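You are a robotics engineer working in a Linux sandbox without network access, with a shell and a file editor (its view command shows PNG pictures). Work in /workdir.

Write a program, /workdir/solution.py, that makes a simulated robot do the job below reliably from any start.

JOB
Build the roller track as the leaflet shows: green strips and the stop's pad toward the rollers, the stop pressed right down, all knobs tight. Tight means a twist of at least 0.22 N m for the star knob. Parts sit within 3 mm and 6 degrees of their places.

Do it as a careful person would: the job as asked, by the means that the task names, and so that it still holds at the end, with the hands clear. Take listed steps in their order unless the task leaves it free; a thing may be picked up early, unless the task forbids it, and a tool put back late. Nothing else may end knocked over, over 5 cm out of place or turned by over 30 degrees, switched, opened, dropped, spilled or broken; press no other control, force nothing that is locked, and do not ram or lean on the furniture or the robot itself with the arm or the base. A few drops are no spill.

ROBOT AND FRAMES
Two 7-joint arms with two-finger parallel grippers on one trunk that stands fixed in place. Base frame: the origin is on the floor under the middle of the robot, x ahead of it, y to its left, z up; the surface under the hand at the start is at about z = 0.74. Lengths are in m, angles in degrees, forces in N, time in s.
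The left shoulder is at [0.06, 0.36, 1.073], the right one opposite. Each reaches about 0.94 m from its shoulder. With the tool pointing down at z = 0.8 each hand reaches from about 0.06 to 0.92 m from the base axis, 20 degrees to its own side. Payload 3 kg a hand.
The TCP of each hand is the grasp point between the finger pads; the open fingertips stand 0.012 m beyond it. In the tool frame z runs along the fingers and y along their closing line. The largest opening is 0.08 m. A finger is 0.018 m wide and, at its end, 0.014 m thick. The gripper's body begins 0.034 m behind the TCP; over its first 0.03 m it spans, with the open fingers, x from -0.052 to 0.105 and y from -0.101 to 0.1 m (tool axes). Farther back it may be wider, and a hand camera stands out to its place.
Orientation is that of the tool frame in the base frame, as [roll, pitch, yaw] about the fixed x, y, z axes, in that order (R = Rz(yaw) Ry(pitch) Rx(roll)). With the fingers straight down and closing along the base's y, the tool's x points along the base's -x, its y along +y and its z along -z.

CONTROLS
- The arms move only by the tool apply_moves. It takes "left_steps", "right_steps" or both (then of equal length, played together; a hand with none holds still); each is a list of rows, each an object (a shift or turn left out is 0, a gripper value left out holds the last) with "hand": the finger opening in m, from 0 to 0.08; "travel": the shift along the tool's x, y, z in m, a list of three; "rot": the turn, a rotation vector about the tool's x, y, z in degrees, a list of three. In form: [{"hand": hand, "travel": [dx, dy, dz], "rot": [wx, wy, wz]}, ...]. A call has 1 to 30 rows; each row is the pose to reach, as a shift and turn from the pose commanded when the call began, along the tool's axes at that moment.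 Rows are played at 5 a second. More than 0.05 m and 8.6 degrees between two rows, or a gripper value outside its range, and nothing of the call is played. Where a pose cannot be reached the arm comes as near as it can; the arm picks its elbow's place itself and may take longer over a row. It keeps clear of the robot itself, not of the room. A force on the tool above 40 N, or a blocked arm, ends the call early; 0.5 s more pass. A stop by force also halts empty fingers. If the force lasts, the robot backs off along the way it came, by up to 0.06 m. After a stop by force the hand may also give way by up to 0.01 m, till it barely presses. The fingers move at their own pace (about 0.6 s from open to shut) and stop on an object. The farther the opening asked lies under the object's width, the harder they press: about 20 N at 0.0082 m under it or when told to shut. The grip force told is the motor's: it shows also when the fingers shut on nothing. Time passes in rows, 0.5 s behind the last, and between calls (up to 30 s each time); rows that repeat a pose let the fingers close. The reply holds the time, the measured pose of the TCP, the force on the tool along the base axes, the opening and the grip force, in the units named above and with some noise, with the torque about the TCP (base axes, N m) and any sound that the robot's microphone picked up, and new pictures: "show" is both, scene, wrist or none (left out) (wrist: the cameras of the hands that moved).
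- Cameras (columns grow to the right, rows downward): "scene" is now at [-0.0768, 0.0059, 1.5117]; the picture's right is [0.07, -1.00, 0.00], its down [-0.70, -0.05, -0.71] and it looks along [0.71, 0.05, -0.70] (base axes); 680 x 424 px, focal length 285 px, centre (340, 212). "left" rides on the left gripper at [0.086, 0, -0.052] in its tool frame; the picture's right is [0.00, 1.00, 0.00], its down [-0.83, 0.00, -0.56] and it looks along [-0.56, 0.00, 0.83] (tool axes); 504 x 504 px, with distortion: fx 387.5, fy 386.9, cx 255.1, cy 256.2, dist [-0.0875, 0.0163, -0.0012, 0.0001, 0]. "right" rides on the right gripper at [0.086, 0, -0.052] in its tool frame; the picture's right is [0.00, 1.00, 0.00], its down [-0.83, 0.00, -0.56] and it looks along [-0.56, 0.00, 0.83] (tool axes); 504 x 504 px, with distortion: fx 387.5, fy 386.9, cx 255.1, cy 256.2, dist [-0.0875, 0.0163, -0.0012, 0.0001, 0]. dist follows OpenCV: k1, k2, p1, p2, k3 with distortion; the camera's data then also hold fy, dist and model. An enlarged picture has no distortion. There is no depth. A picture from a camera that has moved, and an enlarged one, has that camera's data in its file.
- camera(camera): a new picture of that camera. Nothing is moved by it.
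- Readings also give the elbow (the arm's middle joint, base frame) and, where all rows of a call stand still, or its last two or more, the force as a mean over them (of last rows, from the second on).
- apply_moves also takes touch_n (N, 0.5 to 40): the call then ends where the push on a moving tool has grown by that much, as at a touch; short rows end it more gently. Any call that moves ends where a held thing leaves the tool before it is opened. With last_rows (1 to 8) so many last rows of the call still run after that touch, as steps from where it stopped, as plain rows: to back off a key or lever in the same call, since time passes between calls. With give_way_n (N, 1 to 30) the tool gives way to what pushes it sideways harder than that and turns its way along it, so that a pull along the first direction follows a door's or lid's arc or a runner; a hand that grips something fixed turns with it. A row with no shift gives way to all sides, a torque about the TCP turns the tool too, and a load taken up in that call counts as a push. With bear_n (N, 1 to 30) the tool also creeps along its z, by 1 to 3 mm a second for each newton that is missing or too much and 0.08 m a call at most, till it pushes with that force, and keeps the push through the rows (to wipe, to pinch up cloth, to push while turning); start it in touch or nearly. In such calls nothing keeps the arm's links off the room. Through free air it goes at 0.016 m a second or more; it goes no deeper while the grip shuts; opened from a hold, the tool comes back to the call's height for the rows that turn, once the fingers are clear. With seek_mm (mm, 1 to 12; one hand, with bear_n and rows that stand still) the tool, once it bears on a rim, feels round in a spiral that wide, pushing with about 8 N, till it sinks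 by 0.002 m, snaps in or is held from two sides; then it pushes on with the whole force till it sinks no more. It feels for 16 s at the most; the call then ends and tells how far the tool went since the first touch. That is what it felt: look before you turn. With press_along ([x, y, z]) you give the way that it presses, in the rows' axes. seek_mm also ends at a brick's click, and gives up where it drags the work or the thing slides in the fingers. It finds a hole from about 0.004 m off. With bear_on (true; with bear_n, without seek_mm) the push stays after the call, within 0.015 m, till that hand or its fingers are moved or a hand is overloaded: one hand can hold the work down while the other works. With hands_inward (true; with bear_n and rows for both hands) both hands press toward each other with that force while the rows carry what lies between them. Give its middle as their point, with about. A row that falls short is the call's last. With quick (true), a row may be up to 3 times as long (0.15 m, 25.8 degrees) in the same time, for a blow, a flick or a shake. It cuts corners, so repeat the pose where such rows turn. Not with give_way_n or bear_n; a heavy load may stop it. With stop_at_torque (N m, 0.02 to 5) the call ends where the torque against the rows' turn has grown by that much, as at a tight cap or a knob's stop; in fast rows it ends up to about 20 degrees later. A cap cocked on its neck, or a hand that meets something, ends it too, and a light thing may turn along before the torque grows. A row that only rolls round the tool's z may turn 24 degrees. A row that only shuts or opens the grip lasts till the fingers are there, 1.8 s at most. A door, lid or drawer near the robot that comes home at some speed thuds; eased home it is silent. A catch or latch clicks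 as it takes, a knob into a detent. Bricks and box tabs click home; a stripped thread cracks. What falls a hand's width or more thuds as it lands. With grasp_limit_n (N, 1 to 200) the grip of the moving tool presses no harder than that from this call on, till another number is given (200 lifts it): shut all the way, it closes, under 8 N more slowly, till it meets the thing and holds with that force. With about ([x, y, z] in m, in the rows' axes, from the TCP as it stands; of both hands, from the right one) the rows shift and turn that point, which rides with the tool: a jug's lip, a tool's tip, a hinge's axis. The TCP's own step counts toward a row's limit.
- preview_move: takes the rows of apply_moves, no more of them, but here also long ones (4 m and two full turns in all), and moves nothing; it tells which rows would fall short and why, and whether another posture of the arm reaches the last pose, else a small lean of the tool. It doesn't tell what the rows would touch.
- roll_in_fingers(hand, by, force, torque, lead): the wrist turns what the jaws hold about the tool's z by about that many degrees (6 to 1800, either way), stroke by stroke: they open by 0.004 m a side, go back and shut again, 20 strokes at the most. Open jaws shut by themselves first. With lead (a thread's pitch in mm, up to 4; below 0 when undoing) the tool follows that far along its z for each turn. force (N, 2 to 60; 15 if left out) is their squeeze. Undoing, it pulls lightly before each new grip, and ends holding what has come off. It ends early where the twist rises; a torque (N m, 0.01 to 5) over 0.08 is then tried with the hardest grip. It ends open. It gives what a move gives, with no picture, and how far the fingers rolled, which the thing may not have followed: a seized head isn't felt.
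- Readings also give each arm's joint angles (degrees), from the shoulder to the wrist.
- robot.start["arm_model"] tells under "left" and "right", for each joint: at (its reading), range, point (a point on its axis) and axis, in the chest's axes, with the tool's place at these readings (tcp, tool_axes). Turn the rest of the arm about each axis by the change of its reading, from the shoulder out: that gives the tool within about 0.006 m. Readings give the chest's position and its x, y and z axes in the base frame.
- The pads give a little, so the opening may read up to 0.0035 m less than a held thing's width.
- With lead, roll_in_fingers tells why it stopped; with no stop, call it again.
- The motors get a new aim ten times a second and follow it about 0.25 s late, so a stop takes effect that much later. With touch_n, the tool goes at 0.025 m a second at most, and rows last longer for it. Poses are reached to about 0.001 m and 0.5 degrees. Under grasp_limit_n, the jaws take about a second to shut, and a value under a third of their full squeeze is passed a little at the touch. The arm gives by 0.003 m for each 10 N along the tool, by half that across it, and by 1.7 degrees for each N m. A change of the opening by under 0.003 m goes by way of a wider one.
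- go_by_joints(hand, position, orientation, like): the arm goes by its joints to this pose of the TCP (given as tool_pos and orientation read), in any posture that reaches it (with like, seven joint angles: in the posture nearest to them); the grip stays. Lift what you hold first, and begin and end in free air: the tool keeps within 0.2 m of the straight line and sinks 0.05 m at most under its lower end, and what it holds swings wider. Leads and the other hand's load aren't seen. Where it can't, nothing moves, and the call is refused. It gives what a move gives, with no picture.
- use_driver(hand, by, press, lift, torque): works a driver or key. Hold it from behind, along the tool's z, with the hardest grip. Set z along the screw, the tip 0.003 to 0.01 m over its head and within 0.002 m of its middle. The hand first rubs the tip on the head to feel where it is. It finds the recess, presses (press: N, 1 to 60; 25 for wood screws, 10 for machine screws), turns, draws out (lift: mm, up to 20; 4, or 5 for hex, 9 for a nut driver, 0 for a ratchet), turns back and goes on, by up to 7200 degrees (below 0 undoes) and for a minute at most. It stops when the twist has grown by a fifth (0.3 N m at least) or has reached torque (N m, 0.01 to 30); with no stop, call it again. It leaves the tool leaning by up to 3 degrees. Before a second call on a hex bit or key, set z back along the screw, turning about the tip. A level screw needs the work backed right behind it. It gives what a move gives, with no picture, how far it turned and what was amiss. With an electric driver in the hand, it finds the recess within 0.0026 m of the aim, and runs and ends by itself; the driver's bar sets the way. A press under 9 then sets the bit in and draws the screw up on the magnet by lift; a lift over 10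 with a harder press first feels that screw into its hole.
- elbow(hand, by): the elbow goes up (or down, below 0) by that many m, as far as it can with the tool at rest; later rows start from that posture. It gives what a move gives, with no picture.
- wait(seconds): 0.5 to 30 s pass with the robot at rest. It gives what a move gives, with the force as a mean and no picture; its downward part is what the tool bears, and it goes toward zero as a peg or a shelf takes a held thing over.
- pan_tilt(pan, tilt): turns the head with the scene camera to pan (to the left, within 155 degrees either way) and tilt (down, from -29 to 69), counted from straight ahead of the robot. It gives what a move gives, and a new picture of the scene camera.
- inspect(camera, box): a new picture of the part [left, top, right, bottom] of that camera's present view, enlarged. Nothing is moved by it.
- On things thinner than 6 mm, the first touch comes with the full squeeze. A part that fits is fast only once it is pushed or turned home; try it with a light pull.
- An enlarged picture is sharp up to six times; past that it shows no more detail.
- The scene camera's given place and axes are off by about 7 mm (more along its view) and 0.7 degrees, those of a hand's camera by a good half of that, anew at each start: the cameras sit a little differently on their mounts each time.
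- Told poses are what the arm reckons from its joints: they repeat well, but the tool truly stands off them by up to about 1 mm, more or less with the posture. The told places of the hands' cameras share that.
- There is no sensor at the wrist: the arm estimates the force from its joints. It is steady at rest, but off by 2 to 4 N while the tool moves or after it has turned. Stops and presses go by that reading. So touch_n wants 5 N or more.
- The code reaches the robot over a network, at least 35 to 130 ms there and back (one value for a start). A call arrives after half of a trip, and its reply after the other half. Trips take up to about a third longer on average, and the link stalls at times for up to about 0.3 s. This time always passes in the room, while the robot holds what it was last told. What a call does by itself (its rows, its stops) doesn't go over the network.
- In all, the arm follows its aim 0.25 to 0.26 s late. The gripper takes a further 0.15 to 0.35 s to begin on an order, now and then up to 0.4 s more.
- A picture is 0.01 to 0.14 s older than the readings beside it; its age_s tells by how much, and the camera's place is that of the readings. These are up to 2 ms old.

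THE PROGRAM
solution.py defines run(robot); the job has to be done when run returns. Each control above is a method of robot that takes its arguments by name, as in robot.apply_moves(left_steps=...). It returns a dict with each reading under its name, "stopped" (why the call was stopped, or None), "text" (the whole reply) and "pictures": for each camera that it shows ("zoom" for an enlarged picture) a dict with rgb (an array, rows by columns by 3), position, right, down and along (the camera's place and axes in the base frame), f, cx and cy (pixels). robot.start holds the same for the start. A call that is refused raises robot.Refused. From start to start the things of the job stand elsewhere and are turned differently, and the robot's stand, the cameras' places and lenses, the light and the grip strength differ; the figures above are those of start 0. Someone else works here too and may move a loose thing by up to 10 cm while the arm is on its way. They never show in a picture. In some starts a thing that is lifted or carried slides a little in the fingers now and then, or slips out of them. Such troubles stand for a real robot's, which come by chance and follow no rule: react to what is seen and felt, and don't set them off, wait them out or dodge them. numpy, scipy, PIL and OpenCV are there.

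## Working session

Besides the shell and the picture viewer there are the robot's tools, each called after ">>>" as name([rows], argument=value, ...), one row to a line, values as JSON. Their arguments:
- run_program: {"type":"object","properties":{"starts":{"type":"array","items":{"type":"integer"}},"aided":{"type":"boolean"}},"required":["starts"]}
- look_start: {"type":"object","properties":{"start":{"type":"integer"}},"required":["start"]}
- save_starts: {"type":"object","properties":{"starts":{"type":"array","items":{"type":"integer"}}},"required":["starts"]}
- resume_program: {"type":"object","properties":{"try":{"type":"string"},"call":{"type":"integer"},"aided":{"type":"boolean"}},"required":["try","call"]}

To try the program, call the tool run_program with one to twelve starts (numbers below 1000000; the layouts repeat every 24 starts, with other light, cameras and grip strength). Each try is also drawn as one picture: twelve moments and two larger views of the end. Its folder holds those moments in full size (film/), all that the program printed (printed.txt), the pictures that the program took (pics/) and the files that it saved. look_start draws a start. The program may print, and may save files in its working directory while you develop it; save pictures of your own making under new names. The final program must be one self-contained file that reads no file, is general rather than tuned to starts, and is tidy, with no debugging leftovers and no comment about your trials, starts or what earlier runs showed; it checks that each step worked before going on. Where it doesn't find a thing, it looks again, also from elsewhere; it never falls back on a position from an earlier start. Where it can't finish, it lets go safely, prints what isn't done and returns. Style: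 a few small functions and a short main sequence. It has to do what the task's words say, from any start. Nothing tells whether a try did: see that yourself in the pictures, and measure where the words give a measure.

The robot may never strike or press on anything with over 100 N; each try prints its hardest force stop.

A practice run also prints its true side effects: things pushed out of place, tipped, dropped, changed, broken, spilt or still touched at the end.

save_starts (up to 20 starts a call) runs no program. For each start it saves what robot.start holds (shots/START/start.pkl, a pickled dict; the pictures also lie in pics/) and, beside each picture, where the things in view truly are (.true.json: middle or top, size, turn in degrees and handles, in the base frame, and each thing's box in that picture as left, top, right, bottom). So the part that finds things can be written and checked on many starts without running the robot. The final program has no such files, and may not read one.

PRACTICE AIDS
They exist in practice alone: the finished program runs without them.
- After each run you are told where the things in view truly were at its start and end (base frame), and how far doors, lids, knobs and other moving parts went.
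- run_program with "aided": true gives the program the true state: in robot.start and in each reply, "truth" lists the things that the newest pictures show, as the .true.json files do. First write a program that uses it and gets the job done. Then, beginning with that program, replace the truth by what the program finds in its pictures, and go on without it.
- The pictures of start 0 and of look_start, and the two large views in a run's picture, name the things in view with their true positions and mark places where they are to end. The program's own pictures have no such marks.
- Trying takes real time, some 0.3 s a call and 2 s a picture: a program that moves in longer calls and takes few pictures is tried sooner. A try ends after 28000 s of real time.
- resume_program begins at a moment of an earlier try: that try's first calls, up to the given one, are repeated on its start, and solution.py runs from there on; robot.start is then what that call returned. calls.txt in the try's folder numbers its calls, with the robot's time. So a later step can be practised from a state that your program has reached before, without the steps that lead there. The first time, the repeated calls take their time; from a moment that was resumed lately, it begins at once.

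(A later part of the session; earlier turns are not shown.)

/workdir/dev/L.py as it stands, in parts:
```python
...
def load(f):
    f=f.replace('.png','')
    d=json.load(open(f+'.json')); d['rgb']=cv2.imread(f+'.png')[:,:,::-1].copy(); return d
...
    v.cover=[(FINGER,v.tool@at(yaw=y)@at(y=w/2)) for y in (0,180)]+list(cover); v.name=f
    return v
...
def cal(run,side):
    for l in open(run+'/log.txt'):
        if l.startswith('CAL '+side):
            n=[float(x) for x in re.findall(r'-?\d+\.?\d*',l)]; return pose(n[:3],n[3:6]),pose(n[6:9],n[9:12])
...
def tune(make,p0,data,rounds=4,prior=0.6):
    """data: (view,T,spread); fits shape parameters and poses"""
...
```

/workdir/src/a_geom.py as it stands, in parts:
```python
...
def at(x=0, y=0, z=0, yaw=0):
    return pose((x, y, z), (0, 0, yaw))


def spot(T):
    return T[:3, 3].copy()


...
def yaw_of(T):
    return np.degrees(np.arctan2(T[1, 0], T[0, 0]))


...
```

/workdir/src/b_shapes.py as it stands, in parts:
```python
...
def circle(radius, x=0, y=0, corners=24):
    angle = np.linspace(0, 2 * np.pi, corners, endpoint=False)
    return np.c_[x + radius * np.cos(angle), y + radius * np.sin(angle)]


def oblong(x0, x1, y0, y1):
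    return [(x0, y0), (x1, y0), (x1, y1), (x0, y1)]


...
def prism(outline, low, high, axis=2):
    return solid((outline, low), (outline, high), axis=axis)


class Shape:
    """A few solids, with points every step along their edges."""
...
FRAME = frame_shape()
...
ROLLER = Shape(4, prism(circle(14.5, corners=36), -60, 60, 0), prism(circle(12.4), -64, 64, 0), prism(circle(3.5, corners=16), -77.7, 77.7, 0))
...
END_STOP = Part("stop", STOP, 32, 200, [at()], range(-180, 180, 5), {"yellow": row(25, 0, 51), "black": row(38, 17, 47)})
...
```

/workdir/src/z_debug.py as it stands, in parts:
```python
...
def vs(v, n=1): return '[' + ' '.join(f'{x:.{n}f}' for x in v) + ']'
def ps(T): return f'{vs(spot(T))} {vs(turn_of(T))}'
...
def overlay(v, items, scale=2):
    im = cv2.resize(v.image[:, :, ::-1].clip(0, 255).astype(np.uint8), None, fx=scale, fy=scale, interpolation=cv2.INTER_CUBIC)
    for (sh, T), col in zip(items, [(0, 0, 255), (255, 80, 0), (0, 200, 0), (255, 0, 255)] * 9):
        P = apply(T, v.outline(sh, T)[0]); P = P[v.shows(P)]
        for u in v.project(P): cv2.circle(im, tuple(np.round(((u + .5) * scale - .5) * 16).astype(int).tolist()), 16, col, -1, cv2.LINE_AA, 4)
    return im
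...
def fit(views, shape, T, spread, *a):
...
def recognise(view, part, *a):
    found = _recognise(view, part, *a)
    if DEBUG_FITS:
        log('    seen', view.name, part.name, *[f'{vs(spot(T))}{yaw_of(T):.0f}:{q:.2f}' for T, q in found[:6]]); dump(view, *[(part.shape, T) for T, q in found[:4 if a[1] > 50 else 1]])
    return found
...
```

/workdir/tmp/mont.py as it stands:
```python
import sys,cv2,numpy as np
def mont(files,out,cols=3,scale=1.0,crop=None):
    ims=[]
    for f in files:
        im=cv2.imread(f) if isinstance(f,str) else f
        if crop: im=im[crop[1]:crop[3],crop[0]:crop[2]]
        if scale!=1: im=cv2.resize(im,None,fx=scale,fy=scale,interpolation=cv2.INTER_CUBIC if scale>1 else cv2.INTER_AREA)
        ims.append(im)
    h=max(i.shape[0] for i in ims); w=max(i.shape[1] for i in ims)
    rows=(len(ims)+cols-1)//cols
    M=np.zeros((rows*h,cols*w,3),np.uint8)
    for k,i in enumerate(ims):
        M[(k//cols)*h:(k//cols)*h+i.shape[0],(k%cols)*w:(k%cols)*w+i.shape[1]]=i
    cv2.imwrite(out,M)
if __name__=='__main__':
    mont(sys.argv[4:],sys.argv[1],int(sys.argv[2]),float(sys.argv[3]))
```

```bash
cd /workdir && cat src/d_hand.py src/e_skills.py
```

```text
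# ---------------------------------------------------------------- motion

def play(plan, step=45, turn=8, hold=0, width=None, **options):
    """Move the hands of plan, {hand: poses}, together along straight lines; tell if a touch or twist ended it."""
    paths = {hand: [hand.pose] for hand in plan}
    for goals in zip(*plan.values()):
        legs = [(path, path[-1], spot(goal) - spot(path[-1]), turn_of(goal @ inv(path[-1])))
                for path, goal in zip(paths.values(), goals)]
        count = int(max(max(norm(shift) / step, norm(angle) / turn) for _, _, shift, angle in legs)) + 1
        for path, start, shift, angle in legs:
            path += [pose(spot(start) + shift * share, angle * share) @ pose(turn=turn_of(start))
                     for share in np.arange(1, count + 1) / count]
    jaws = {} if width is None else {"hand": width / 1000}
    for first in range(0, len(path) - 1 + hold, 30):
        for hand, path in paths.items():
            start, *rows = (path + path[-1:] * hold)[first:first + 31]
            options[hand.side + "_steps"] = [dict(jaws, travel=(spot(T) / 1000).tolist(), rot=turn_of(T).tolist())
                                             for T in inv(start) @ rows]
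        reply = hand.robot.apply_moves(**options)
        for hand in plan:
            hand.note(reply)
        check(not any("out of reach" in key for key in reply), "a pose is out of reach")
        if reply["stopped"]:
            check("asked" in reply["stopped"], reply["stopped"])
            return True
    return False


class Hand:
    """An arm with its gripper and camera."""

    def __init__(self, robot, side):
        self.robot, self.side, self.sign = robot, side, 1 if side == "left" else -1
        self.frame = at(800, 0, 740)  # the frame's pose as this arm reckons it; till it is found, the table ahead
        self.mount = at()  # how the camera stands off its told place
        self.held = self.source = None  # a held part's pose in the hand, and where it lay
        self.note(robot.wait(seconds=0.5))

    def note(self, reply):
        position, angles, width = [reply[f"{self.side}_{name}"] for name in ("tool_pos", "orientation", "width")]
        turn = Rotation.from_euler("xyz", angles, degrees=True).as_rotvec(degrees=True)
        self.pose, self.width = inv(self.frame) @ pose(1000 * np.array(position), turn), 1000 * width

    def move(self, *goals, **options):
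        return play({self: goals or [self.pose]}, **options)

    def shift(self, x=0, y=0, z=0, **options):
        return self.move(at(x, y, z) @ self.pose, **options)

    def jaws(self, width):
        self.move(width=width, hold=1)

    def twist(self, T):
        """How far the wrist is wound from the middle of its range at a pose."""
        return wrap(self.sign * yaw_of(T) - 115)

    def reaches(self, T):
        """Whether the wrist, 225 mm behind the fingers and 23 degrees aside, is within the arm's length."""
        ray = spot(self.frame @ T) - (60, 360 * self.sign, 1073)
        angle = np.arccos(unit(ray) @ T[:3, 2]) - np.radians(23)
        return ray @ ray + 225 ** 2 - 450 * norm(ray) * np.cos(angle) < 713 ** 2

    def travel(self, goal, height=150, **options):
        """Go up, across and down to a pose, turning the way that the wrist allows."""
        start, end = [at(z=max(height - spot(T)[2], 0)) @ T for T in (self.pose, goal)]
        half = pose((spot(end) - spot(start)) / 2) @ turned(start, self.sign * (self.twist(end) - self.twist(start)) / 2)
        self.move(start, half, end, goal, step=30, hold=1, **options)

    def swing(self, goal):
        """Go by the joints to a pose high above the table, with the elbow up and the wrist straight."""
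        if spot(self.pose)[2] < 190:
            self.shift(z=200 - spot(self.pose)[2])
        T = self.frame @ goal
        self.note(self.robot.go_by_joints(
            hand=self.side, position=(spot(T) / 1000).tolist(), like=[10, 40, 5, 100, 0, 30, self.twist(goal) - 50],
            orientation=Rotation.from_matrix(T[:3, :3]).as_euler("xyz", degrees=True).tolist()))

    def rest(self):
        aside = grip((-200, 400 * self.sign, 260), 90 * self.sign)
        if norm(spot(aside) - spot(self.pose)) > 20:
            self.swing(aside)

    def look(self):
        fingers = [(FINGER, self.pose @ at(yaw=yaw) @ at(y=self.width / 2)) for yaw in (0, 180)]
        return View(self.robot.camera(camera=self.side)["pictures"][self.side], self.frame, self.mount, fingers)


def aim(point, distance, yaw, lean):
    """Tool pose from which the hand's camera looks at a point."""
    return grip(point, yaw, lean) @ at(0.56 * distance - 86, 0, 52 - 0.83 * distance)


# ---------------------------------------------------------------- finding, taking and setting down

LYING = (4, 4, 2, 0.3, 0.3, 4)  # how far a part may be off, along and about the frame's axes
GRIPPED = (3, 1.5, 3, 1, 4, 1)  # the same, in the tool's axes
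built = []  # the (shape, pose) pairs of the parts that are in place
left_at = {}  # by name, the pose at which a loose part was last set down


def find_frame(hand):
    """Find the frame and, from four views of it, how the hand's camera sits."""
    views = []
    for x, y, distance, yaw, lean in (0, 20, 300, 165, 0), (0, 50, 260, 90, 0), (10, 60, 260, 20, 20), (50, 80, 220, -20, 45):
        hand.move(aim((x, y * hand.sign, 45), distance, yaw * hand.sign, lean), hold=1)
        views.append(hand.look())
    for view in views:
        guess, _ = max((fit([view], FRAME, T, (8, 8, 6, 1, 1, 2)) for T in search(view, FRAME, at(), 120, range(-10, 11, 2), 4, 4)),
                       key=lambda found: found[1])
        x, quality = adjust(lambda x: [(v, FRAME, v.pose @ inv(v.pose @ pose(x[6:9], x[9:])) @ guess @ pose(x[:3], x[3:6])) for v in views],
                            (8, 8, 6, 1, 1, 2, 5, 5, 5, 1, 1, 1), 16)
        if quality > 0.35:
            T = guess @ pose(x[:3], x[3:6])
            hand.frame, hand.pose, hand.mount = hand.frame @ T, inv(T) @ hand.pose, pose(x[6:9], x[9:])
            return
    raise Trouble("the frame isn't found")


def sightings(hand, part):
    """Places where the part seems to lie: where it was last let go, then as seen from several sides."""
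    if part.name in left_at:
        yield left_at.pop(part.name)
    for x, y, distance, yaw, lean in (-90, 340, 420, 90, 25), (-130, 280, 520, 180, 20), (-80, 60, 420, 150, 20), (-90, 480, 420, 90, 25):
        hand.swing(aim((x, y * hand.sign, 0), distance, yaw * hand.sign, lean))
        found = recognise(hand.look(), part, at(x, y * hand.sign) @ part.rests, 290, 12)
        for T, quality in sorted(found, key=lambda found: (found[1] < 0.48, spot(found[0])[0])):
            if quality > 0.27 and (abs(spot(T)[:2] - (0, -19)) > (100, 195)).any():
                yield T


def find(hand, part, grips):
    """The pose of a loose part, seen from near, and the first of grips(pose) that the hand reaches."""
    for T in sightings(hand, part):
        for G in [G for G in grips(T) if hand.reaches(G)][:1]:
            hand.travel(G @ inv(grip()) @ aim((0, 0, 0), part.sight, 0, 0) if G[2, 0] > 0.4 else
                        aim(spot(G), part.sight, yaw_of(G), part.sight / 8 - 16), height=spot(G)[2], width=80)
            found = recognise(hand.look(), part, [T], 16, 6)
            if found and found[0][1] > 0.35:
                return found[0][0], min(grips(found[0][0]), key=lambda other: norm(turn_of(inv(G) @ other)))
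    raise Trouble(f"no loose {part.name} is found within reach")


def take(hand, part, grips):
    """Find a part and grip it, unless it has been moved meanwhile."""
    T, G = find(hand, part, grips)
    hand.move(at(z=45) @ G, width=part.width + 16)
    check(lower([hand], spot(hand.pose)[2] - spot(G)[2], 8) < 3, f"the fingers don't get round the {part.name}")
    seen, quality = fit([hand.look()], part.shape, T, (2, 2, 1, 0.3, 0.3, 1), 14)
    check(quality > 0.2 and apart(part, seen, T) < 5, f"the {part.name} has moved")
    hand.jaws(0)
    check(abs(hand.width - part.width) < 3, f"the fingers don't hold the {part.name}")
    hand.held, hand.source = inv(hand.pose) @ seen, seen


def apart(part, T, other):
    """The farthest that a point of the part lies apart at two poses."""
    return norm(apply(T, part.shape.points) - apply(other, part.shape.points), axis=1).max()


def lower(hands, depth, step=2):
    """Lower the hands by depth, or till they meet something twice in the same place; tell what is left of it."""
    goal = spot(hands[0].pose)[2] - depth
    for _ in range(4):
        touched = play({hand: [at(z=-depth) @ hand.pose] for hand in hands}, step, touch_n=10)
        before, depth = depth, spot(hands[0].pose)[2] - goal
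        if not touched or depth < 2.5 or before - depth < 1:
            break
    return depth


def measure(hands, part, T, spread, axes=None):
    """The pose of a part near T, measured against the frame around it."""
    views = [hand.look() for hand in hands]
    for view in views:
        fingers, view.cover = view.cover, view.cover + built + [(part.shape, T)]
        off, quality = fit([view], FRAME, at(), (1.5, 1.5, 1.5, 0.1, 0.1, 0.1))
        view.cover = fingers
        if quality > 0.25:
            view.pose = inv(off) @ view.pose
    T, quality = max((fit(views, part.shape, T, spread, reach, axes) for reach in (6, 14, 30, 60)), key=lambda found: found[1])
    check(quality > 0.2, f"the {part.name} isn't seen where it should be")
    return T


def set_down(hand, part, seat, gap, helpers=(), tolerance=1):
    """Carry the held part to gap above a seat, line it up by sight, lower it and let go."""
    def held_pose():
        T = measure([hand, *helpers], part, hand.pose @ hand.held, GRIPPED, hand.pose)
        hand.held = inv(hand.pose) @ T
        return T

    above = at(z=gap) @ seat
    hand.travel(at(z=20) @ above @ inv(hand.held))
    for _ in range(3):
        for _ in range(6):
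            if apart(part, held_pose(), above) < tolerance:
                break
            hand.move(above @ inv(hand.held), step=8, hold=1)
            hand.move(above @ inv(hand.held), hold=1)
        lower([hand], gap + 1.5)
        if apart(part, held_pose(), seat) < 2 + tolerance + 10 * (seat is STOP_SEAT):
            left_at[part.name] = hand.pose @ hand.held
            return
        hand.shift(z=spot(above)[2] - spot(hand.pose @ hand.held)[2], step=4)
    raise Trouble(f"the {part.name} doesn't go into its place")


def let_go(hand):
    hand.held = None
    hand.jaws(min(hand.width + 10, 80))
    hand.shift(z=60, step=20, hold=1)


def confirm(hands, part, seat, tolerance=2.5):
    """Check that a part sits in its place, and count it as built."""
    T = left_at[part.name] = measure(hands, part, seat, (1.5, 1.5, 1.5, 1, 1, 1))
    check(norm(spot(T) - spot(seat)) < tolerance and apart(part, T, seat) < 4, f"the {part.name} doesn't sit right")
    built.append((part.shape, left_at.pop(part.name)))
```

```bash
cd /workdir && cat src/f_steps.py src/z_debug.py; cat dev/L.py dev/t24.py dev/resume.sh dev/build.sh dev/lg
```

```text
# ---------------------------------------------------------------- the steps

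STOP_SEAT = at(0, -190, 36)


def fit_roller(hand, part, slot, off_centre=0):
    take(hand, part, lambda T: [grip(apply(T, (off_centre, 0, 2)), yaw_of(T), lean) for lean in (30, 40)])
    set_down(hand, part, at(0, slot, 40), 20)
    let_go(hand)
    confirm([hand], part, at(0, slot, 40), 3)


def pass_stop(left):
    """Stand the stop on the near bar, where the right hand gets at it."""
    take(left, END_STOP, lambda T: [T @ grip((0, 4, 42), yaw, lean) for yaw, lean in ((180, -10), (0, 28))])
    set_down(left, END_STOP, at(-79, 0, 50, -90), 8, tolerance=2)
    let_go(left)


def fit_stop(right):
    take(right, END_STOP, lambda T: [T @ grip((0, 4, 42))])
    set_down(right, END_STOP, STOP_SEAT, 19)
    let_go(right)


def press_stop(right):
    right.travel(STOP_SEAT @ grip((0, 0, 80)), height=130, width=0)
    lower([right], 14, 4)
    right.move(hold=12, bear_n=28)
    right.shift(z=20)
    right.move(aim(apply(STOP_SEAT, (0, 0, 40)), 150, -40, 0), width=80, hold=1)
    confirm([right], END_STOP, STOP_SEAT, 1.5)


def fit_near_rail(right, left):
    seat = at(-79, 0, 50, -90)
    take(right, GUIDE_RAIL, lambda T: [T @ grip((0, 3, 16))])
    left.swing(aim((-79, 200, 130), 220, 90, 0))
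    left.move(aim((-79, 150, 85), 220, 90, 0), width=80)
    set_down(right, GUIDE_RAIL, seat, 33, [left], 1.3)
    let_go(right)
    confirm([right, left], GUIDE_RAIL, seat)


def pass_far_rail(left):
    """Lay the rail on the rollers: no hand reaches the middle of its place, so both take it from here by its ends."""
    take(left, GUIDE_RAIL, lambda T: [T @ grip((0, 3, 17), 180)])
    set_down(left, GUIDE_RAIL, at(-28, 55, 54.5, 84), 10, tolerance=3)
    let_go(left)


def end_grip(hand, out):
    """Tool pose, in the far rail's axes, with the outer fingertip of the open hand at the rail's end."""
    return grip((hand.sign * (156 + out), 0, 11), -90, 28) @ pose(turn=(-16 * hand.sign, 0, 0)) @ at(0, 40 * hand.sign, -12)


def fit_far_rail(*hands):
    seat, T = at(79, 0, 50, 90), left_at[GUIDE_RAIL.name]
    for hand in hands:
        hand.swing(at(z=130) @ T @ end_grip(hand, 40))
    play({hand: [at(z=70) @ T @ end_grip(hand, 10)] for hand in hands}, width=80, hold=1)
    T = measure(hands, GUIDE_RAIL, T, LYING)
    play({hand: [at(z=30) @ T @ end_grip(hand, 8)] for hand in hands})
    play({hand: [T @ end_grip(hand, 8)] for hand in hands}, step=10, touch_n=10)
    play({hand: [T @ end_grip(hand, -10)] for hand in hands}, step=2, hold=2)
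    across = at(*spot(seat), yaw_of(seat) - yaw_of(T)) @ at(*-spot(T))
    play({hand: [at(z=34) @ hand.pose, at(z=38) @ across @ hand.pose] for hand in hands}, step=4, turn=2, hold=1)
    held = inv(hands[0].pose) @ at(z=38) @ seat
    for _ in range(6):
        T = measure(hands, GUIDE_RAIL, hands[0].pose @ held, (3, 3, 3, 1, 3, 1))
        held, holes = inv(hands[0].pose) @ T, [(112 * hand.sign, 0, 0) for hand in hands]
        misses = apply(at(z=32) @ seat, holes) - apply(T, holes)
        if abs(misses).max() < 0.6:
            break
        misses[:, 1] = misses[:, 1].mean()
        play({hand: [pose(miss) @ hand.pose] for hand, miss in zip(hands, misses)}, step=2, hold=1)
    check(lower(hands, 25) < 4, "the rail doesn't go onto its studs")
    play({hand: [at(y=18 * hand.sign) @ hand.pose, at(-20, 18 * hand.sign, 50) @ hand.pose] for hand in hands}, step=5, hold=1)
    confirm(hands, GUIDE_RAIL, seat)


def take_knob(hand, least_lean):
    take(hand, STAR_KNOB, lambda T: [grip(apply(T, (0, 0, 16 + lean / 12)), yaw * hand.sign, lean)
                                     for yaw, lean in ((150, 0), (10, 35), (10, 45)) if lean >= least_lean])


def pass_knob(right):
    take_knob(right, 0)
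    set_down(right, STAR_KNOB, at(-165, 0, 0, yaw_of(right.source)), 8, tolerance=3)
    let_go(right)


def wrist_range(hand, stud):
    """The yaw at which a stroke on this knob begins, how far it goes, and the hand's lean."""
    return (23 - 17 * hand.sign, 46, 35) if spot(stud)[0] > 0 else (60 + 70 * hand.sign, 120, 0)


def stroke(hand, start, angle, **options):
    """Grip the knob, turn it clockwise, let go and go back; tell if the twist rose."""
    rose = hand.move(hand.pose, turned(hand.pose, -angle), width=0, **options)
    hand.held = None
    hand.move(hand.pose, start, width=44)
    return rose


def start_knob(hand, stud):
    yaw, sweep, lean = wrist_range(hand, stud)
    take_knob(hand, lean)
    set_down(hand, STAR_KNOB, stud @ at(z=7.5, yaw=yaw + yaw_of(hand.source) - yaw_of(hand.pose)), 6, tolerance=0.8)
    stroke(hand, stud @ grip((0, 0, 19), yaw, lean), sweep)
    see_knob(hand, stud @ at(z=7))


def see_knob(hand, T):
    """The pose of a knob on its stud, near T but turned any way."""
    view = hand.look()
    seen, quality = max((fit([view], KNOB, turned(T, yaw), (1, 1, 3, 1, 1, 10), 10) for yaw in (0, -20, 20)), key=lambda found: found[1])
    check(quality > 0.25 and norm(spot(seen - T)[:2]) < 3, "the knob isn't on its stud")
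    return at(*spot(T)[:2], spot(seen)[2], yaw_of(seen))


def tighten_knob(hand, stud):
    """Run the knob down onto the rail, then twist it slowly till it follows no more."""
    yaw, sweep, lean = wrist_range(hand, stud)
    start = stud @ grip((0, 0, 19), yaw, lean)
    if norm(spot(hand.pose - start)) > 5:
        hand.travel(start, width=44)
    T = see_knob(hand, stud @ at(z=5))
    for _ in range(10):
        rose = any(stroke(hand, start, sweep, stop_at_torque=0.2) for _ in range(round(360 / sweep)))
        before, T = T, see_knob(hand, T)
        if spot((T if rose else before) - stud)[2] < 1.5:
            break
    for _ in range(12):
        stroke(hand, start, 25, turn=2, stop_at_torque=0.4)
        before, T = T, see_knob(hand, T)
        if abs(wrap(yaw_of(T) - yaw_of(before), 60)) < 3:
            hand.shift(z=30, hold=1)
            return confirm([hand], STAR_KNOB, turned(stud, yaw_of(T)))
    raise Trouble("the knob doesn't get tight")


# ---------------------------------------------------------------- the job

def back_off(hand):
    """Put back what the hand holds, and take the hand away."""
    if hand.held is not None and hand.width > 10:
        hand.travel(at(z=20) @ hand.source @ inv(hand.held))
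        lower([hand], 22, 4)
    let_go(hand)


def attempt(hands, step, *arguments):
    """Do a step with the other hand out of the way; try it anew if it doesn't work."""
    busy = [hand for hand in hands if any(hand is argument for argument in arguments)]
    for tries_left in range(3, -1, -1):
        try:
            for hand in hands:
                if hand not in busy or len(busy) > 1:
                    hand.rest()
            return step(*arguments)
        except (Trouble, hands[0].robot.Refused) as trouble:
            print(f"{step.__name__}: {trouble}")
            for hand in busy:
                back_off(hand)
            if not tries_left:
                raise


def job(left, right):
    steps = [(find_frame, right), (find_frame, left),
             (fit_roller, left, STEEL_ROLLER, 140), (fit_roller, left, STEEL_ROLLER, 84),
             (fit_roller, right, STEEL_ROLLER, 28), (fit_roller, right, STEEL_ROLLER, -28),
             (fit_roller, left, BRAKE_ROLLER, -84, -22), (fit_roller, right, STEEL_ROLLER, -140),
             (pass_stop, left), (fit_stop, right), (press_stop, right),
             (fit_near_rail, right, left), (pass_far_rail, left), (fit_far_rail, left, right)]
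    for hand, x in (left, 79), (left, -79), (right, -79), (right, 79):
        stud = at(x, 112 * hand.sign, 70)
        steps += [(pass_knob, right)] * (hand is left) + [(start_knob, hand, stud), (tighten_knob, hand, stud)]
    return steps


def run(robot):
    hands = Hand(robot, "left"), Hand(robot, "right")
    steps = job(*hands)
    try:
        while steps:
            attempt(hands, *steps[0])
            del steps[0]
        print("The roller track is built.")
    except (Trouble, robot.Refused):
        print("Not done:", ", ".join(step.__name__ for step, *_ in steps))
    for hand in hands:
        hand.rest()


# ================= DEBUG (development only)
import pickle, os, time, traceback, sys, json
np.set_printoptions(precision=2, suppress=True, linewidth=220)
def log(*a):
    with open('log.txt', 'a') as f: print(*a, file=f)
def vs(v, n=1): return '[' + ' '.join(f'{x:.{n}f}' for x in v) + ']'
def ps(T): return f'{vs(spot(T))} {vs(turn_of(T))}'
CALL = [0]
_note = Hand.note
def note(s, r):
    _note(s, r); s.r = r
    extra = {k: v for k, v in r.items() if not k.startswith(('left_', 'right_', 'chest', 'head', 'time', 'text', 'pictures', 'truth', 'stopped', 'arm_model', 'stops so')) and 'joints allow' not in k}
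    z = s.pose[:3, 2]; st = r['stopped'] or ''
    if 'asked' in st: st = 'TWIST' if 'torque' in st else 'TOUCH'
    log(f"  #{CALL[0]}", s.side[0], r['time'], vs(spot(s.pose)), f'yaw {yaw_of(s.pose):.1f} lean {np.degrees(np.arccos(min(1, -z[2]))):.1f}', 'F', vs(r[s.side + '_wrist_force']), 'M', vs(r[s.side + '_ft_torque'], 2), 'w', round(float(s.width), 1), r[s.side + '_grip_force'], 'q', vs(r[s.side + '_joint angles'], 0), st, extra or '')
Hand.note = note
_look = Hand.look
def look(s, *a, **k):
    v = _look(s, *a, **k); v.name = f'{CALL[0]:04d}_{s.side[0]}'
    with open('views.txt', 'a') as f: print(json.dumps([v.name, s.frame.tolist(), s.mount.tolist(), s.pose.tolist(), s.width]), file=f)
    return v
Hand.look = look
def overlay(v, items, scale=2):
    im = cv2.resize(v.image[:, :, ::-1].clip(0, 255).astype(np.uint8), None, fx=scale, fy=scale, interpolation=cv2.INTER_CUBIC)
    for (sh, T), col in zip(items, [(0, 0, 255), (255, 80, 0), (0, 200, 0), (255, 0, 255)] * 9):
        P = apply(T, v.outline(sh, T)[0]); P = P[v.shows(P)]
        for u in v.project(P): cv2.circle(im, tuple(np.round(((u + .5) * scale - .5) * 16).astype(int).tolist()), 16, col, -1, cv2.LINE_AA, 4)
    return im
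def shape_name(sh): return next((k for k, v in globals().items() if v is sh), '?')
def dump(v, *items): cv2.imwrite(f'o_{getattr(v, "name", "x")}.jpg', overlay(v, items, 1.5), [cv2.IMWRITE_JPEG_QUALITY, 80])
DEBUG_FITS = [True]
_fit = fit
def fit(views, shape, T, spread, *a):
    T1, q = _fit(views, shape, T, spread, *a)
    f = sys._getframe(1)
    while f.f_code.co_name.startswith('<'): f = f.f_back
    if DEBUG_FITS and f.f_code.co_name not in ('recognise', 'find_frame'):
        log('    fit', f.f_code.co_name, views[0].name, shape_name(shape), a[:1], 'd', vs(spot(T1 - T)), vs(turn_of(T1 @ inv(T))), 'at', ps(T1), f'q {q:.2f}')
        for v in views:
            b = v.__dict__.setdefault('best', {})
            if q >= b.get(shape, (0, 0))[0]:
                b[shape] = q, T1; dump(v, *[(s, t[1]) for s, t in reversed(b.items())])
    return T1, q
_recognise = recognise
def recognise(view, part, *a):
    found = _recognise(view, part, *a)
    if DEBUG_FITS:
        log('    seen', view.name, part.name, *[f'{vs(spot(T))}{yaw_of(T):.0f}:{q:.2f}' for T, q in found[:6]]); dump(view, *[(part.shape, T) for T, q in found[:4 if a[1] > 50 else 1]])
    return found
_adjust = adjust
def adjust(model, spread, reach):
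    x, q = _adjust(model, spread, reach)
    if len(spread) > 6: log('CAL', vs(x, 2), f'q {q:.2f}')
    return x, q
_check = check
def check(c, text):
    if not c: log('TROUBLE', CALL[0], text)
    _check(c, text)
STEP = [0]
_attempt = attempt
def attempt(hands, step, *a):
    with open('states.txt', 'a') as f:
        print(json.dumps(dict(step=STEP[0], call=CALL[0], cal=[(h.frame.tolist(), h.mount.tolist()) for h in hands], built=[(shape_name(s), T.tolist()) for s, T in built], left_at={k: T.tolist() for k, T in left_at.items()})), file=f)
    if STEP[0] >= globals().get('UNTIL', 99): raise Trouble('until')
    log('STEP', STEP[0], step.__name__, a[0].side, 'call', CALL[0], time.strftime('%H:%M:%S')); STEP[0] += 1
    return _attempt(hands, step, *a)
_job = job
def job(*hands):
    steps = _job(*hands)
    if 'RESUME' in globals():
        for h, (f, m) in zip(hands, RESUME['cal']):
            h.pose = inv(np.array(f)) @ h.frame @ h.pose; h.frame, h.mount = np.array(f), np.array(m)
        built[:] = [(globals()[s], np.array(T)) for s, T in RESUME['built']]; left_at.update({k: np.array(T) for k, T in RESUME['left_at'].items()})
        STEP[0] = RESUME['step']; CALL[0] += RESUME['call']; steps = steps[STEP[0]:]
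        if 'PRE' in globals(): PRE(*hands)
    return steps
class Counting:
    def __init__(s, r): s._r = r
    def __getattr__(s, k):
        a = getattr(s._r, k)
        if k in ('start', 'Refused'): return a
        def f(**kw):
            CALL[0] += 1
            try: return a(**kw)
            except s._r.Refused as e:
                log('TROUBLE', CALL[0], 'refused', k, e); raise
        return f
_run = run
def run(robot):
    try: _run(Counting(robot))
    except Exception:
        log(traceback.format_exc()); print(traceback.format_exc()[-300:])
    log('END', CALL[0], time.strftime('%H:%M:%S'))
import glob,json,sys,time
sys.path.insert(0,'/workdir/tmp')
from mont import mont
for _f in sorted(glob.glob('/workdir/src/[a-y]_*.py'))+['/workdir/src/z_debug.py']: exec(compile(open(_f).read(),_f,'exec'))
log=print; DEBUG_FITS.clear()
def load(f):
    f=f.replace('.png','')
    d=json.load(open(f+'.json')); d['rgb']=cv2.imread(f+'.png')[:,:,::-1].copy(); return d
CAM=pose((86,0,-52),turn_of(np.c_[(0,1,0),(-.8269,0,-.5623),(-.5623,0,.8269)]))
def view(f,mount=np.eye(4),w=80,cover=(),frame=np.eye(4)):
    v=View(load(f),frame,np.eye(4),[]); v.tool=v.pose@inv(CAM); v.pose=v.pose@mount
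    v.cover=[(FINGER,v.tool@at(yaw=y)@at(y=w/2)) for y in (0,180)]+list(cover); v.name=f
    return v
import re
def truth(s,name):
    th={}
    for f in glob.glob(f'/workdir/shots/{s%24}/pics/*.true.json'):
        for o in json.load(open(f))['things']:
            if o['name']==name: th[tuple(o['centre'])]=o
    return [np.r_[1000*np.array(o['centre']),o['yaw']] for o in th.values()]
def cal(run,side):
    for l in open(run+'/log.txt'):
        if l.startswith('CAL '+side):
            n=[float(x) for x in re.findall(r'-?\d+\.?\d*',l)]; return pose(n[:3],n[3:6]),pose(n[6:9],n[9:12])
def views_of(run):
    run=glob.glob(f'/workdir/runs/{run}*')[0] if '/' not in run else run
    rows=[json.loads(l) for l in open(run+'/views.txt')]
    pics=[f for f in sorted(glob.glob(run+'/pics/*.png'),key=lambda f:int(os.path.basename(f).split('_')[0])) if not os.path.basename(f).startswith('000') and ('left' in f or 'right' in f)]
    out={}
    for name,F,M,P,w in rows:
        F,M,P=map(np.array,(F,M,P))
        for f in pics:
            d=json.load(open(f[:-4]+'.json'))
            if norm(1000*np.array(d['position'])-spot(F@P@CAM))<1.5 and os.path.basename(f).split('_')[1][0]==name[-1]:
                out[int(name[:4])]=(f,F,M,P,w,name); pics.remove(f); break
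    return out
def V(tab,n):
    f,F,M,P,w,name=tab[n]; v=View(load(f),F,M,[(FINGER,P@at(yaw=y)@at(y=w/2)) for y in (0,180)]); v.tool=P; v.name=name; return v
def crop(v,items,centre,half,scale=5):
    im=overlay(v,items,scale); u=(v.project(np.array([centre],float))[0]*scale).astype(int); h=half*scale
    im=cv2.copyMakeBorder(im,h,h,h,h,0); return im[u[1]:u[1]+2*h,u[0]:u[0]+2*h]
def tune(make,p0,data,rounds=4,prior=0.6):
    """data: (view,T,spread); fits shape parameters and poses"""
    from scipy.optimize import least_squares
    p=np.array(p0,float); Ts=[T for _,T,_ in data]; X=np.zeros((len(data),6))
    for r in range(rounds):
        sh=make(*p); J=[]
        for d in np.eye(len(p))*0.002:
            o=make(*(p+d)); assert len(o.points)==len(sh.points),d; J.append((o.points-sh.points)/0.002)
        J=np.array(J); key={tuple(q):i for i,q in enumerate(sh.points)}
        TT=lambda i,x: at(*spot(Ts[i]))@pose(x[:3],x[3:])@at(*-spot(Ts[i]))@Ts[i]
        M=[v.match(sh,TT(i,X[i]),(6,4,3,2.5,2,2)[r]) for i,(v,_,_) in enumerate(data)]; I=[[key[tuple(q)] for q in m[0]] for m in M]
        def res(y):
            dp=y[:len(p)]; x=y[len(p):].reshape(-1,6); P=sh.points+np.tensordot(dp,J,1)
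            return np.concatenate([((v.project(apply(TT(i,x[i]),P[I[i]]))-M[i][1])*M[i][2]).sum(1) for i,(v,_,_) in enumerate(data)]+[.5*(p+dp-p0)/prior]+[np.tile(.3*x[i]/s,6) for i,(_,_,s) in enumerate(data)])
        y=least_squares(res,np.r_[0*p,X.ravel()],loss='soft_l1',f_scale=.5,max_nfev=12).x; p=p+y[:len(p)]; X=y[len(p):].reshape(-1,6)
        print(r,p,np.array([m[3] for m in M]))
    print(X); return p,[TT(i,X[i]) for i in range(len(data))]
from L import *
tab=views_of('022'); print(sorted(tab))
def make(r,l,c,r1,r2,l2,ra,la): return Shape(4, solid(*[(circle(a,corners=36),x) for a,x in ((r-c,-l),(r,c-l),(r,l-c),(r-c,l))],axis=0), solid(*[(circle(a),x) for a,x in ((r2,-l2),(r1,-l+.5),(r1,l-.5),(r2,l2))],axis=0), prism(circle(ra,corners=16),-la,la,0))
data=[]
for n in (26,29): data.append((V(tab,n),at(17.7,344.6,19.5,-25.8),np.array((2,2,.5,.01,.2,1))))
for n in (40,51):
    v=V(tab,n); T=at(0,140,40); v.cover.append((ROLLER,T)); F,q=fit([v],FRAME,at(),(1.5,1.5,1.5,.1,.1,.1)); v.cover.pop(); v.pose=inv(F)@v.pose
    data.append((v,T,np.array((2,1,.2,.01,.1,1))))
import pickle
C=pickle.load(open('/workdir/runs/008_start0/cal.pkl','rb'))
for f in sorted(glob.glob('/workdir/runs/017_start0/pics/*t.png'))[:6]:
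    if '/000' in f: continue
    F,M=C['right' in f]; v=view(f,M,frame=F); v.cover+=[(RAIL,at(-28,55,54.5,84)),(RAIL,at(-79,0,50,-90)),(STOP,at(0,-190,36))]
    print(f,spot(v.pose))
p,Ts=tune(make,(15,60.2,.9,13.4,12.6,64.1,4,77.7),data)
sh=make(*p)
cv2.imwrite('/workdir/tmp/a.png',np.hstack([crop(v,[(sh,T)],apply(T,(58,0,5)),90,3) for (v,_,_),T in list(zip(data,Ts))[:3]]))
#!/bin/bash
# resume.sh RUNDIR STEP [UNTIL] [extra files]  -> builds solution.py, prints the call to resume at
cd /workdir
python3 - "$1" "$2" "${3:-99}" <<'P'
import json,sys
s=[x for x in map(json.loads,open(f'runs/{sys.argv[1]}/states.txt')) if x['step']==int(sys.argv[2])][0]
open('tmp/resume.py','w').write(f'\nRESUME={s!r}\nUNTIL={sys.argv[3]}\n'); print('call',s['call'])
P
dev/build.sh tmp/resume.py "${@:4}"
#!/bin/bash
# usage: build.sh [extra files...]  -> solution.py with debug hooks
cd /workdir; cat src/[a-y]_*.py "$@" src/z_debug.py > solution.py; python3 -c "import ast;ast.parse(open('solution.py').read())"; wc -l solution.py
#!/bin/bash
# compact log view: lg RUN [awk cond]
cat /workdir/runs/$1*/log.txt | awk "${2:-1}" | sed -E 's/ M \[[^]]*\]//; s/ +/ /g; s/the force on the tool changed by as much as was asked.*got/TOUCH/' | cut -c1-${3:-170}
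```

```bash
cd /workdir && sed -i "s/while f.f_code.co_name.startswith('<'): f = f.f_back/while f.f_back and f.f_code.co_name.startswith('<'): f = f.f_back/" src/z_debug.py && cd dev && python3 t24.py; nproc; free -g | head -2; ls ../runs/022_start3/pics | wc -l; wc -l ../runs/022_start3/views.txt
```

```text
[5, 7, 9, 11, 15, 17, 21, 24, 26, 29, 35, 38, 40, 42, 45, 48, 51, 56, 59, 79, 82, 85, 87, 92, 95, 100, 112, 114, 120, 123, 126, 128, 130, 133, 139, 142, 145, 149, 152, 160, 169, 174, 180, 183, 185, 193, 195]
/workdir/runs/017_start0/pics/228_left.png [ 29.54 194.03 237.87]
/workdir/runs/017_start0/pics/229_right.png [ -4.68 -91.12 241.8 ]
/workdir/runs/017_start0/pics/235_left.png [ 27.07 182.3  202.37]
/workdir/runs/017_start0/pics/236_right.png [  0.3  -83.57 203.21]
/workdir/runs/017_start0/pics/238_left.png [121.61 133.35 202.13]
/workdir/runs/017_start0/pics/239_right.png [ 122.07 -131.9   204.15]
0 [15.08 60.29  0.46 13.85 12.15 64.73  3.93 78.  ] [0.66 0.2  0.   0.16]
1 [15.07 59.96  0.07 13.09 12.74 64.48  3.92 77.93] [0.68 0.52 0.39 0.54]
2 [15.03 59.83  0.01 12.99 12.69 64.33  3.92 77.84] [0.69 0.59 0.59 0.67]
3 [15.02 59.74  0.   13.07 12.71 64.22  3.9  77.75] [0.69 0.63 0.65 0.68]
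[[-0.2  -0.11 -1.48  0.   -0.01 -0.17]
 [ 0.88 -0.19 -2.23  0.    0.35 -0.32]
 [ 0.67 -0.38  0.28 -0.   -0.12  0.05]
 [ 0.2  -0.35  0.28 -0.   -0.12  0.03]]
2
               total        used        free      shared  buff/cache   available
Mem:               3           0           3           0           0           3
144
69 ../runs/022_start3/views.txt
```

```bash
cd /workdir && sed -i 's/^ROLLER = .*/ROLLER = Shape(4, prism(circle(15, corners=36), -59.8, 59.8, 0), prism(circle(12.9), -64.2, 64.2, 0),\n               prism(circle(3.9, corners=16), -77.8, 77.8, 0))/' src/b_shapes.py && cd dev && cat > t25.py <<'E'
from L import *
import pickle
C=pickle.load(open('/workdir/runs/008_start0/cal.pkl','rb'))
for r in range(9,21):
    fs=[f for f in sorted(glob.glob(f'/workdir/runs/{r:03d}_start0/pics/*t.png')) if '/000' not in f]
    print(r,' '.join(os.path.basename(f)[:5]+vs(spot(view(f,C['right' in f][1],frame=C['right' in f][0]).tool),0) for f in fs[::max(1,len(fs)//14)]))
E
python3 t25.py
```

```text
9 139_l[-138 447 152] 147_l[-81 41 145] 154_r[-79 0 188] 163_r[1 -185 100] 167_r[3 -185 94] 169_r[3 -184 93] 171_r[7 -184 79] 174_r[7 -184 75]
10 142_l[-109 450 156] 150_l[-77 0 101] 158_r[-79 2 188] 166_r[2 -185 99] 171_r[2 -186 92] 173_r[2 -186 84] 175_r[2 -186 78] 177_r[5 -186 67]
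11 184_r[-220 -191 259]
12 185_r[-221 -190 257] 194_l[-79 187 215] 195_r[-76 0 101] 201_l[-80 187 215] 208_l[-273 176 258] 221_l[-193 1 243]
13 227_l[-176 129 131] 228_r[-239 -123 131] 237_l[-180 116 51] 238_r[-237 -112 50] 242_l[66 118 119] 243_r[69 -115 118]
14 238_l[-229 203 132] 239_r[-293 -50 131] 247_l[-232 195 51] 248_r[-290 -42 49] 253_l[65 118 119] 254_r[67 -117 119]
15 252_l[-232 195 51] 253_r[-289 -41 48]
16 242_l[-229 203 131] 243_r[-292 -50 131] 249_l[-232 195 50] 250_r[-288 -42 49]
17 228_l[-25 185 155] 229_r[-51 -74 155] 235_l[-27 174 119] 236_r[-47 -66 117] 238_l[68 120 119] 239_r[73 -119 118] 242_l[68 119 114] 243_r[71 -120 115] 245_l[68 120 112] 246_r[71 -120 114] 250_l[68 119 81] 251_r[71 -120 83]
18 265_r[-165 -441 106] 269_r[-165 -450 16] 273_r[-77 -114 106] 279_r[-78 -114 93] 282_r[-79 -112 92] 285_r[-79 -113 91] 288_r[-79 -112 90] 291_r[-79 -112 88] 294_r[-79 -112 87] 297_r[-79 -113 85] 299_r[-79 -113 85]
19 300_r[-79 -113 85] 307_r[14 -458 117] 311_r[76 -459 20] 315_r[79 -111 111] 320_r[80 -111 97] 323_r[81 -112 96] 327_r[81 -112 96] 336_r[81 -112 95] 350_r[81 -110 94] 364_r[81 -111 92] 378_r[80 -109 93] 392_r[80 -109 92] 406_r[80 -108 91] 420_r[80 -108 90] 426_r[81 -109 90] 432_r[81 -109 90]
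20 434_r[81 -109 90] 441_r[80 -112 88] 454_r[79 -111 88] 459_r[79 -112 88] 463_r[80 -112 87] 467_r[80 -112 87] 477_r[79 -111 88] 482_r[79 -111 88] 486_r[79 -111 86] 490_r[79 -110 88] 495_r[-79 -112 89] 509_r[-78 -113 88] 513_r[-78 -112 88] 517_r[-78 -113 88] 521_r[-79 -113 88] 534_r[-79 -113 87] 538_r[-79 -112 87] 542_r[-79 -112 87] 546_r[-79 -112 87] 548_r[-79 -113 87] 551_r[-80 -111 87] 553_r[-79 -112 88] 555_r[-79 -111 89]
```

```bash
cd /workdir && python3 tmp/mont.py tmp/a.png 4 0.8 runs/010_start0/pics/{142_left,150_left,158_right,166_right,173_right,177_right}.png runs/012_start0/pics/{185_right,194_left,195_right,201_left}.png runs/017_start0/pics/{250_left,251_right}.png && echo ok
```

```text
ok
```

View /workdir/tmp/a.png

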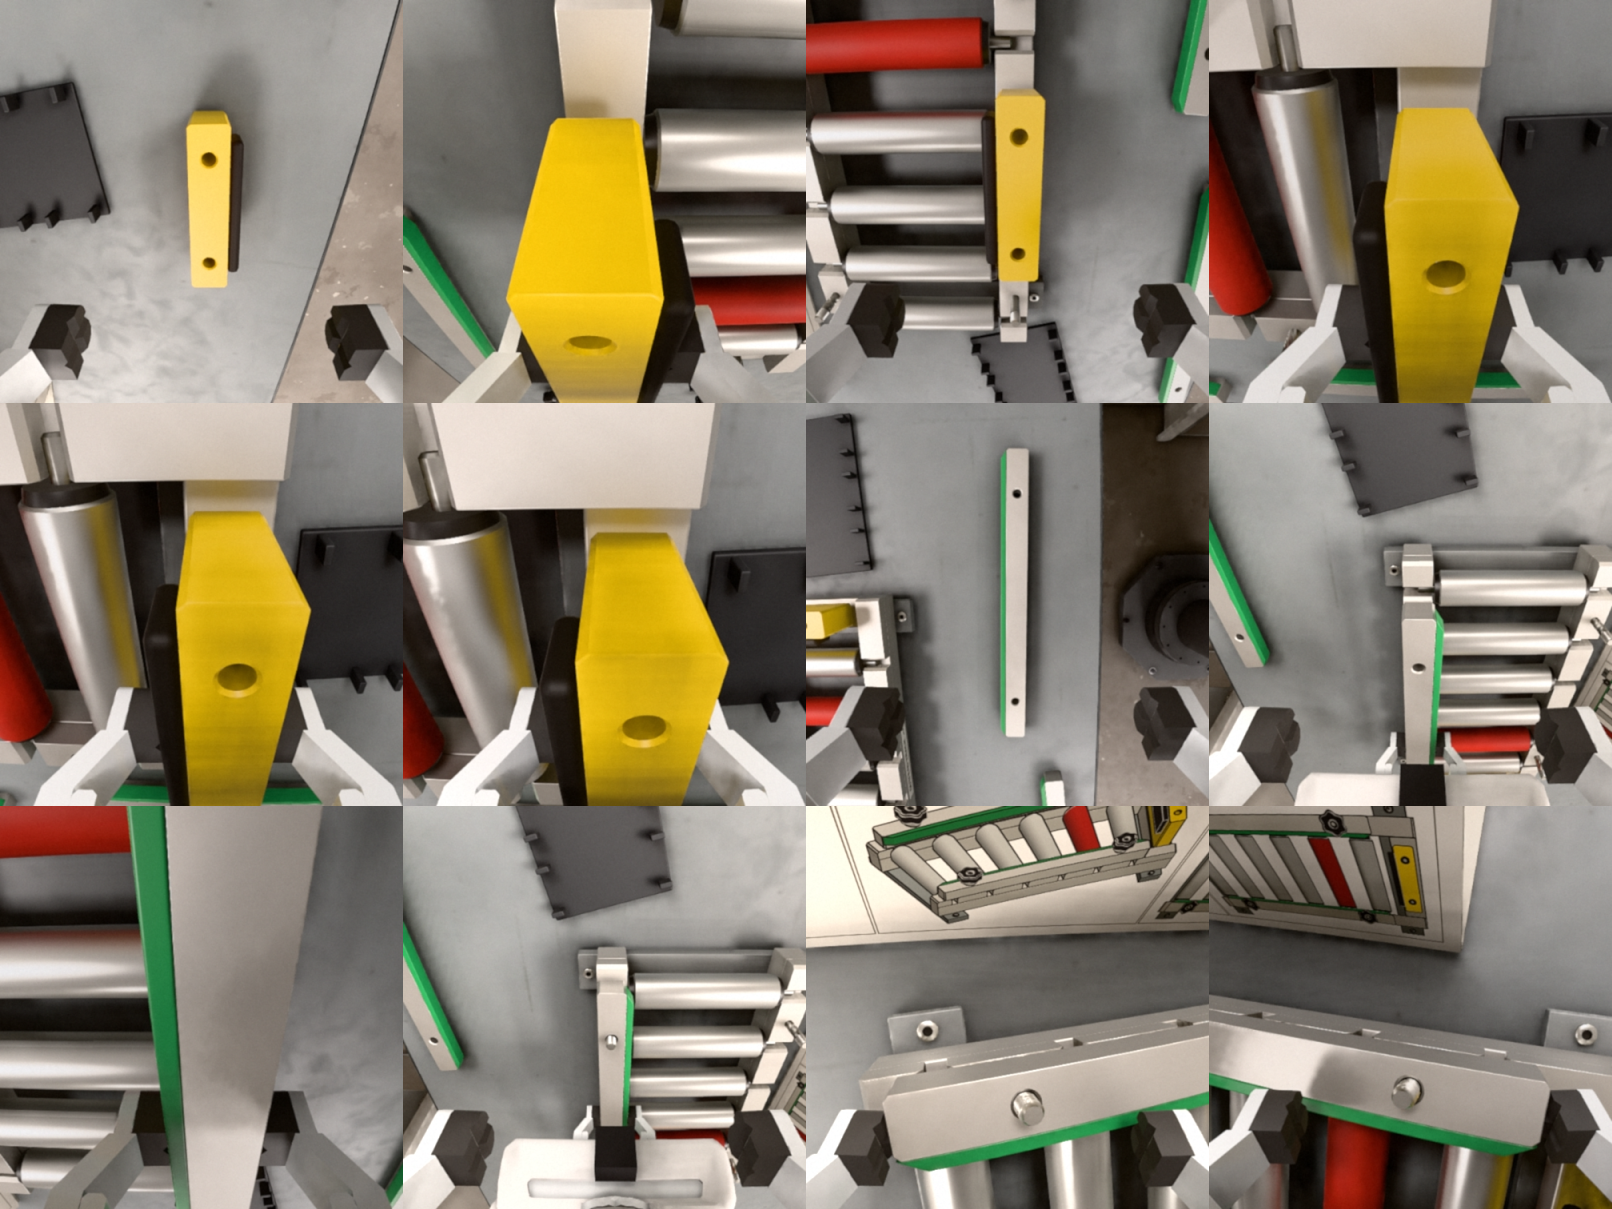

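```bash
cd /workdir/dev && cat > t26.py <<'E'
from L import *
import pickle
C=pickle.load(open('/workdir/runs/008_start0/cal.pkl','rb'))
def get(r,n,w):
    f=glob.glob(f'/workdir/runs/{r:03d}_start0/pics/{n}_*.png')[0]; F,M=C['right' in f]; return view(f,M,w,frame=F)
def refix(v,cover):
    old=v.cover; v.cover=old+cover; F,q=fit([v],FRAME,at(),(1.5,1.5,1.5,.1,.1,.1)); v.cover=old; print('frame',ps(F),round(q,2))
    if q>.25: v.pose=inv(F)@v.pose
ROLL=[(ROLLER,at(0,y,40)) for y in range(-140,141,56)]
def octa(a,b,c): return [(a,b-c),(a-c,b),(c-a,b),(-a,b-c),(-a,c-b),(c-a,-b),(a-c,-b),(a,c-b)]
if __name__=='__main__':
  def make(a,b,c,h,pa,pb,p0,p1,r): return Shape(3, prism(octa(a,b,c), 0, h), prism(oblong(-pa, pa, b-.3, pb), p0, p1), *[prism(circle(r, x, 0, 16), h-.1, h) for x in (-35, 35)])
  p0=(55.1,12.05,1.9,52.1,44.2,20.1,28.1,48.2,4.6); S=make(*p0)
  data=[]
  v=get(10,142,80); T,q=recognise(v,END_STOP._replace(shape=S),[at(-100,440)],60,6)[0]; print(ps(T),q); data.append((v,at(*spot(T)[:2],0,yaw_of(T)),np.array((2,2,1,.01,.01,1))))
  v=get(10,158,80); refix(v,ROLL+[(S,at(-79,0,50,-90))]); T,q=recognise(v,END_STOP._replace(shape=S),[at(-79,0,50)],20,6)[0]; print(ps(T),q); data.append((v,at(*spot(T)[:2],50,yaw_of(T)),np.array((2,2,.3,.01,.01,1))))
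  for n,T,sz in (150,at(-79,0,59,-90),5),(166,at(0,-190,57),5),(173,at(0,-190,42),5),(177,at(0,-190,36),.3):
    v=get(10,n,31); refix(v,ROLL+[(S,T)]); T1,q=max([fit([v],S,T,(3,3,sz,1,2,1),r) for r in (8,20,40)],key=lambda f:f[1]); print(n,ps(T1),q); data.append((v,T1,np.array((2,2,sz,1,1,1))))
  p,Ts=tune(make,p0,data,5,1.0)
  sh=make(*p)
  ims=[overlay(v,[(sh,T)],2)[100:1000,250:800] for (v,_,_),T in zip(data,Ts)]
  cv2.imwrite('/workdir/tmp/a.png',np.hstack([ims[1],ims[2],ims[5]]))
E
python3 t26.py
```

```text
[-101.6 451.0 -0.6] [-0.0 0.0 7.0] 0.7547826443160373
frame [-0.5 -0.4 -0.4] [0.0 0.0 0.0] 0.68
[-80.3 -1.6 49.3] [-0.1 -0.0 -90.0] 0.7034861661570367
frame [-0.4 -0.0 0.0] [-0.0 -0.0 0.0] 0.94
150 [-80.7 -1.9 60.5] [-0.3 0.3 -90.1] 0.6291528937597463
frame [0.2 0.6 -1.0] [0.0 0.0 0.0] 0.53
166 [0.1 -189.9 57.9] [0.1 0.0 0.1] 0.5358165883612884
frame [0.4 0.4 -0.7] [0.0 0.0 0.0] 0.48
173 [0.1 -190.6 43.3] [-0.2 0.4 -0.0] 0.5354986656264656
frame [0.5 0.5 -1.0] [0.0 0.0 0.0] 0.4
177 [0.6 -190.4 36.2] [-0.1 -0.7 -0.2] 0.41373612198135407
0 [54.91 12.17  1.86 51.83 44.22 19.61 27.8  48.56  4.22] [0.77 0.56 0.6  0.5  0.5  0.23]
1 [54.95 12.18  1.93 51.8  44.22 19.6  27.45 48.69  4.18] [0.81 0.73 0.62 0.52 0.53 0.58]
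2 [54.96 12.19  2.01 51.76 44.25 19.58 27.42 48.74  4.18] [0.81 0.73 0.65 0.51 0.56 0.56]
3 [54.97 12.19  2.03 51.74 44.25 19.59 27.5  48.68  4.18] [0.81 0.73 0.65 0.55 0.56 0.58]
4 [54.98 12.2   2.05 51.72 44.29 19.57 27.65 48.73  4.2 ] [0.81 0.73 0.65 0.56 0.56 0.58]
[[-0.14  0.1  -0.15  0.    0.    0.03]
 [ 0.14 -0.16 -0.15 -0.    0.   -0.02]
 [-0.01  0.08 -0.05  0.27 -0.09 -0.07]
 [ 0.06  0.02 -0.29  0.1  -0.24 -0.03]
 [ 0.07 -0.03 -0.19  0.06 -0.2   0.02]
 [-0.4  -0.22  0.49 -0.05  0.65  0.16]]
```

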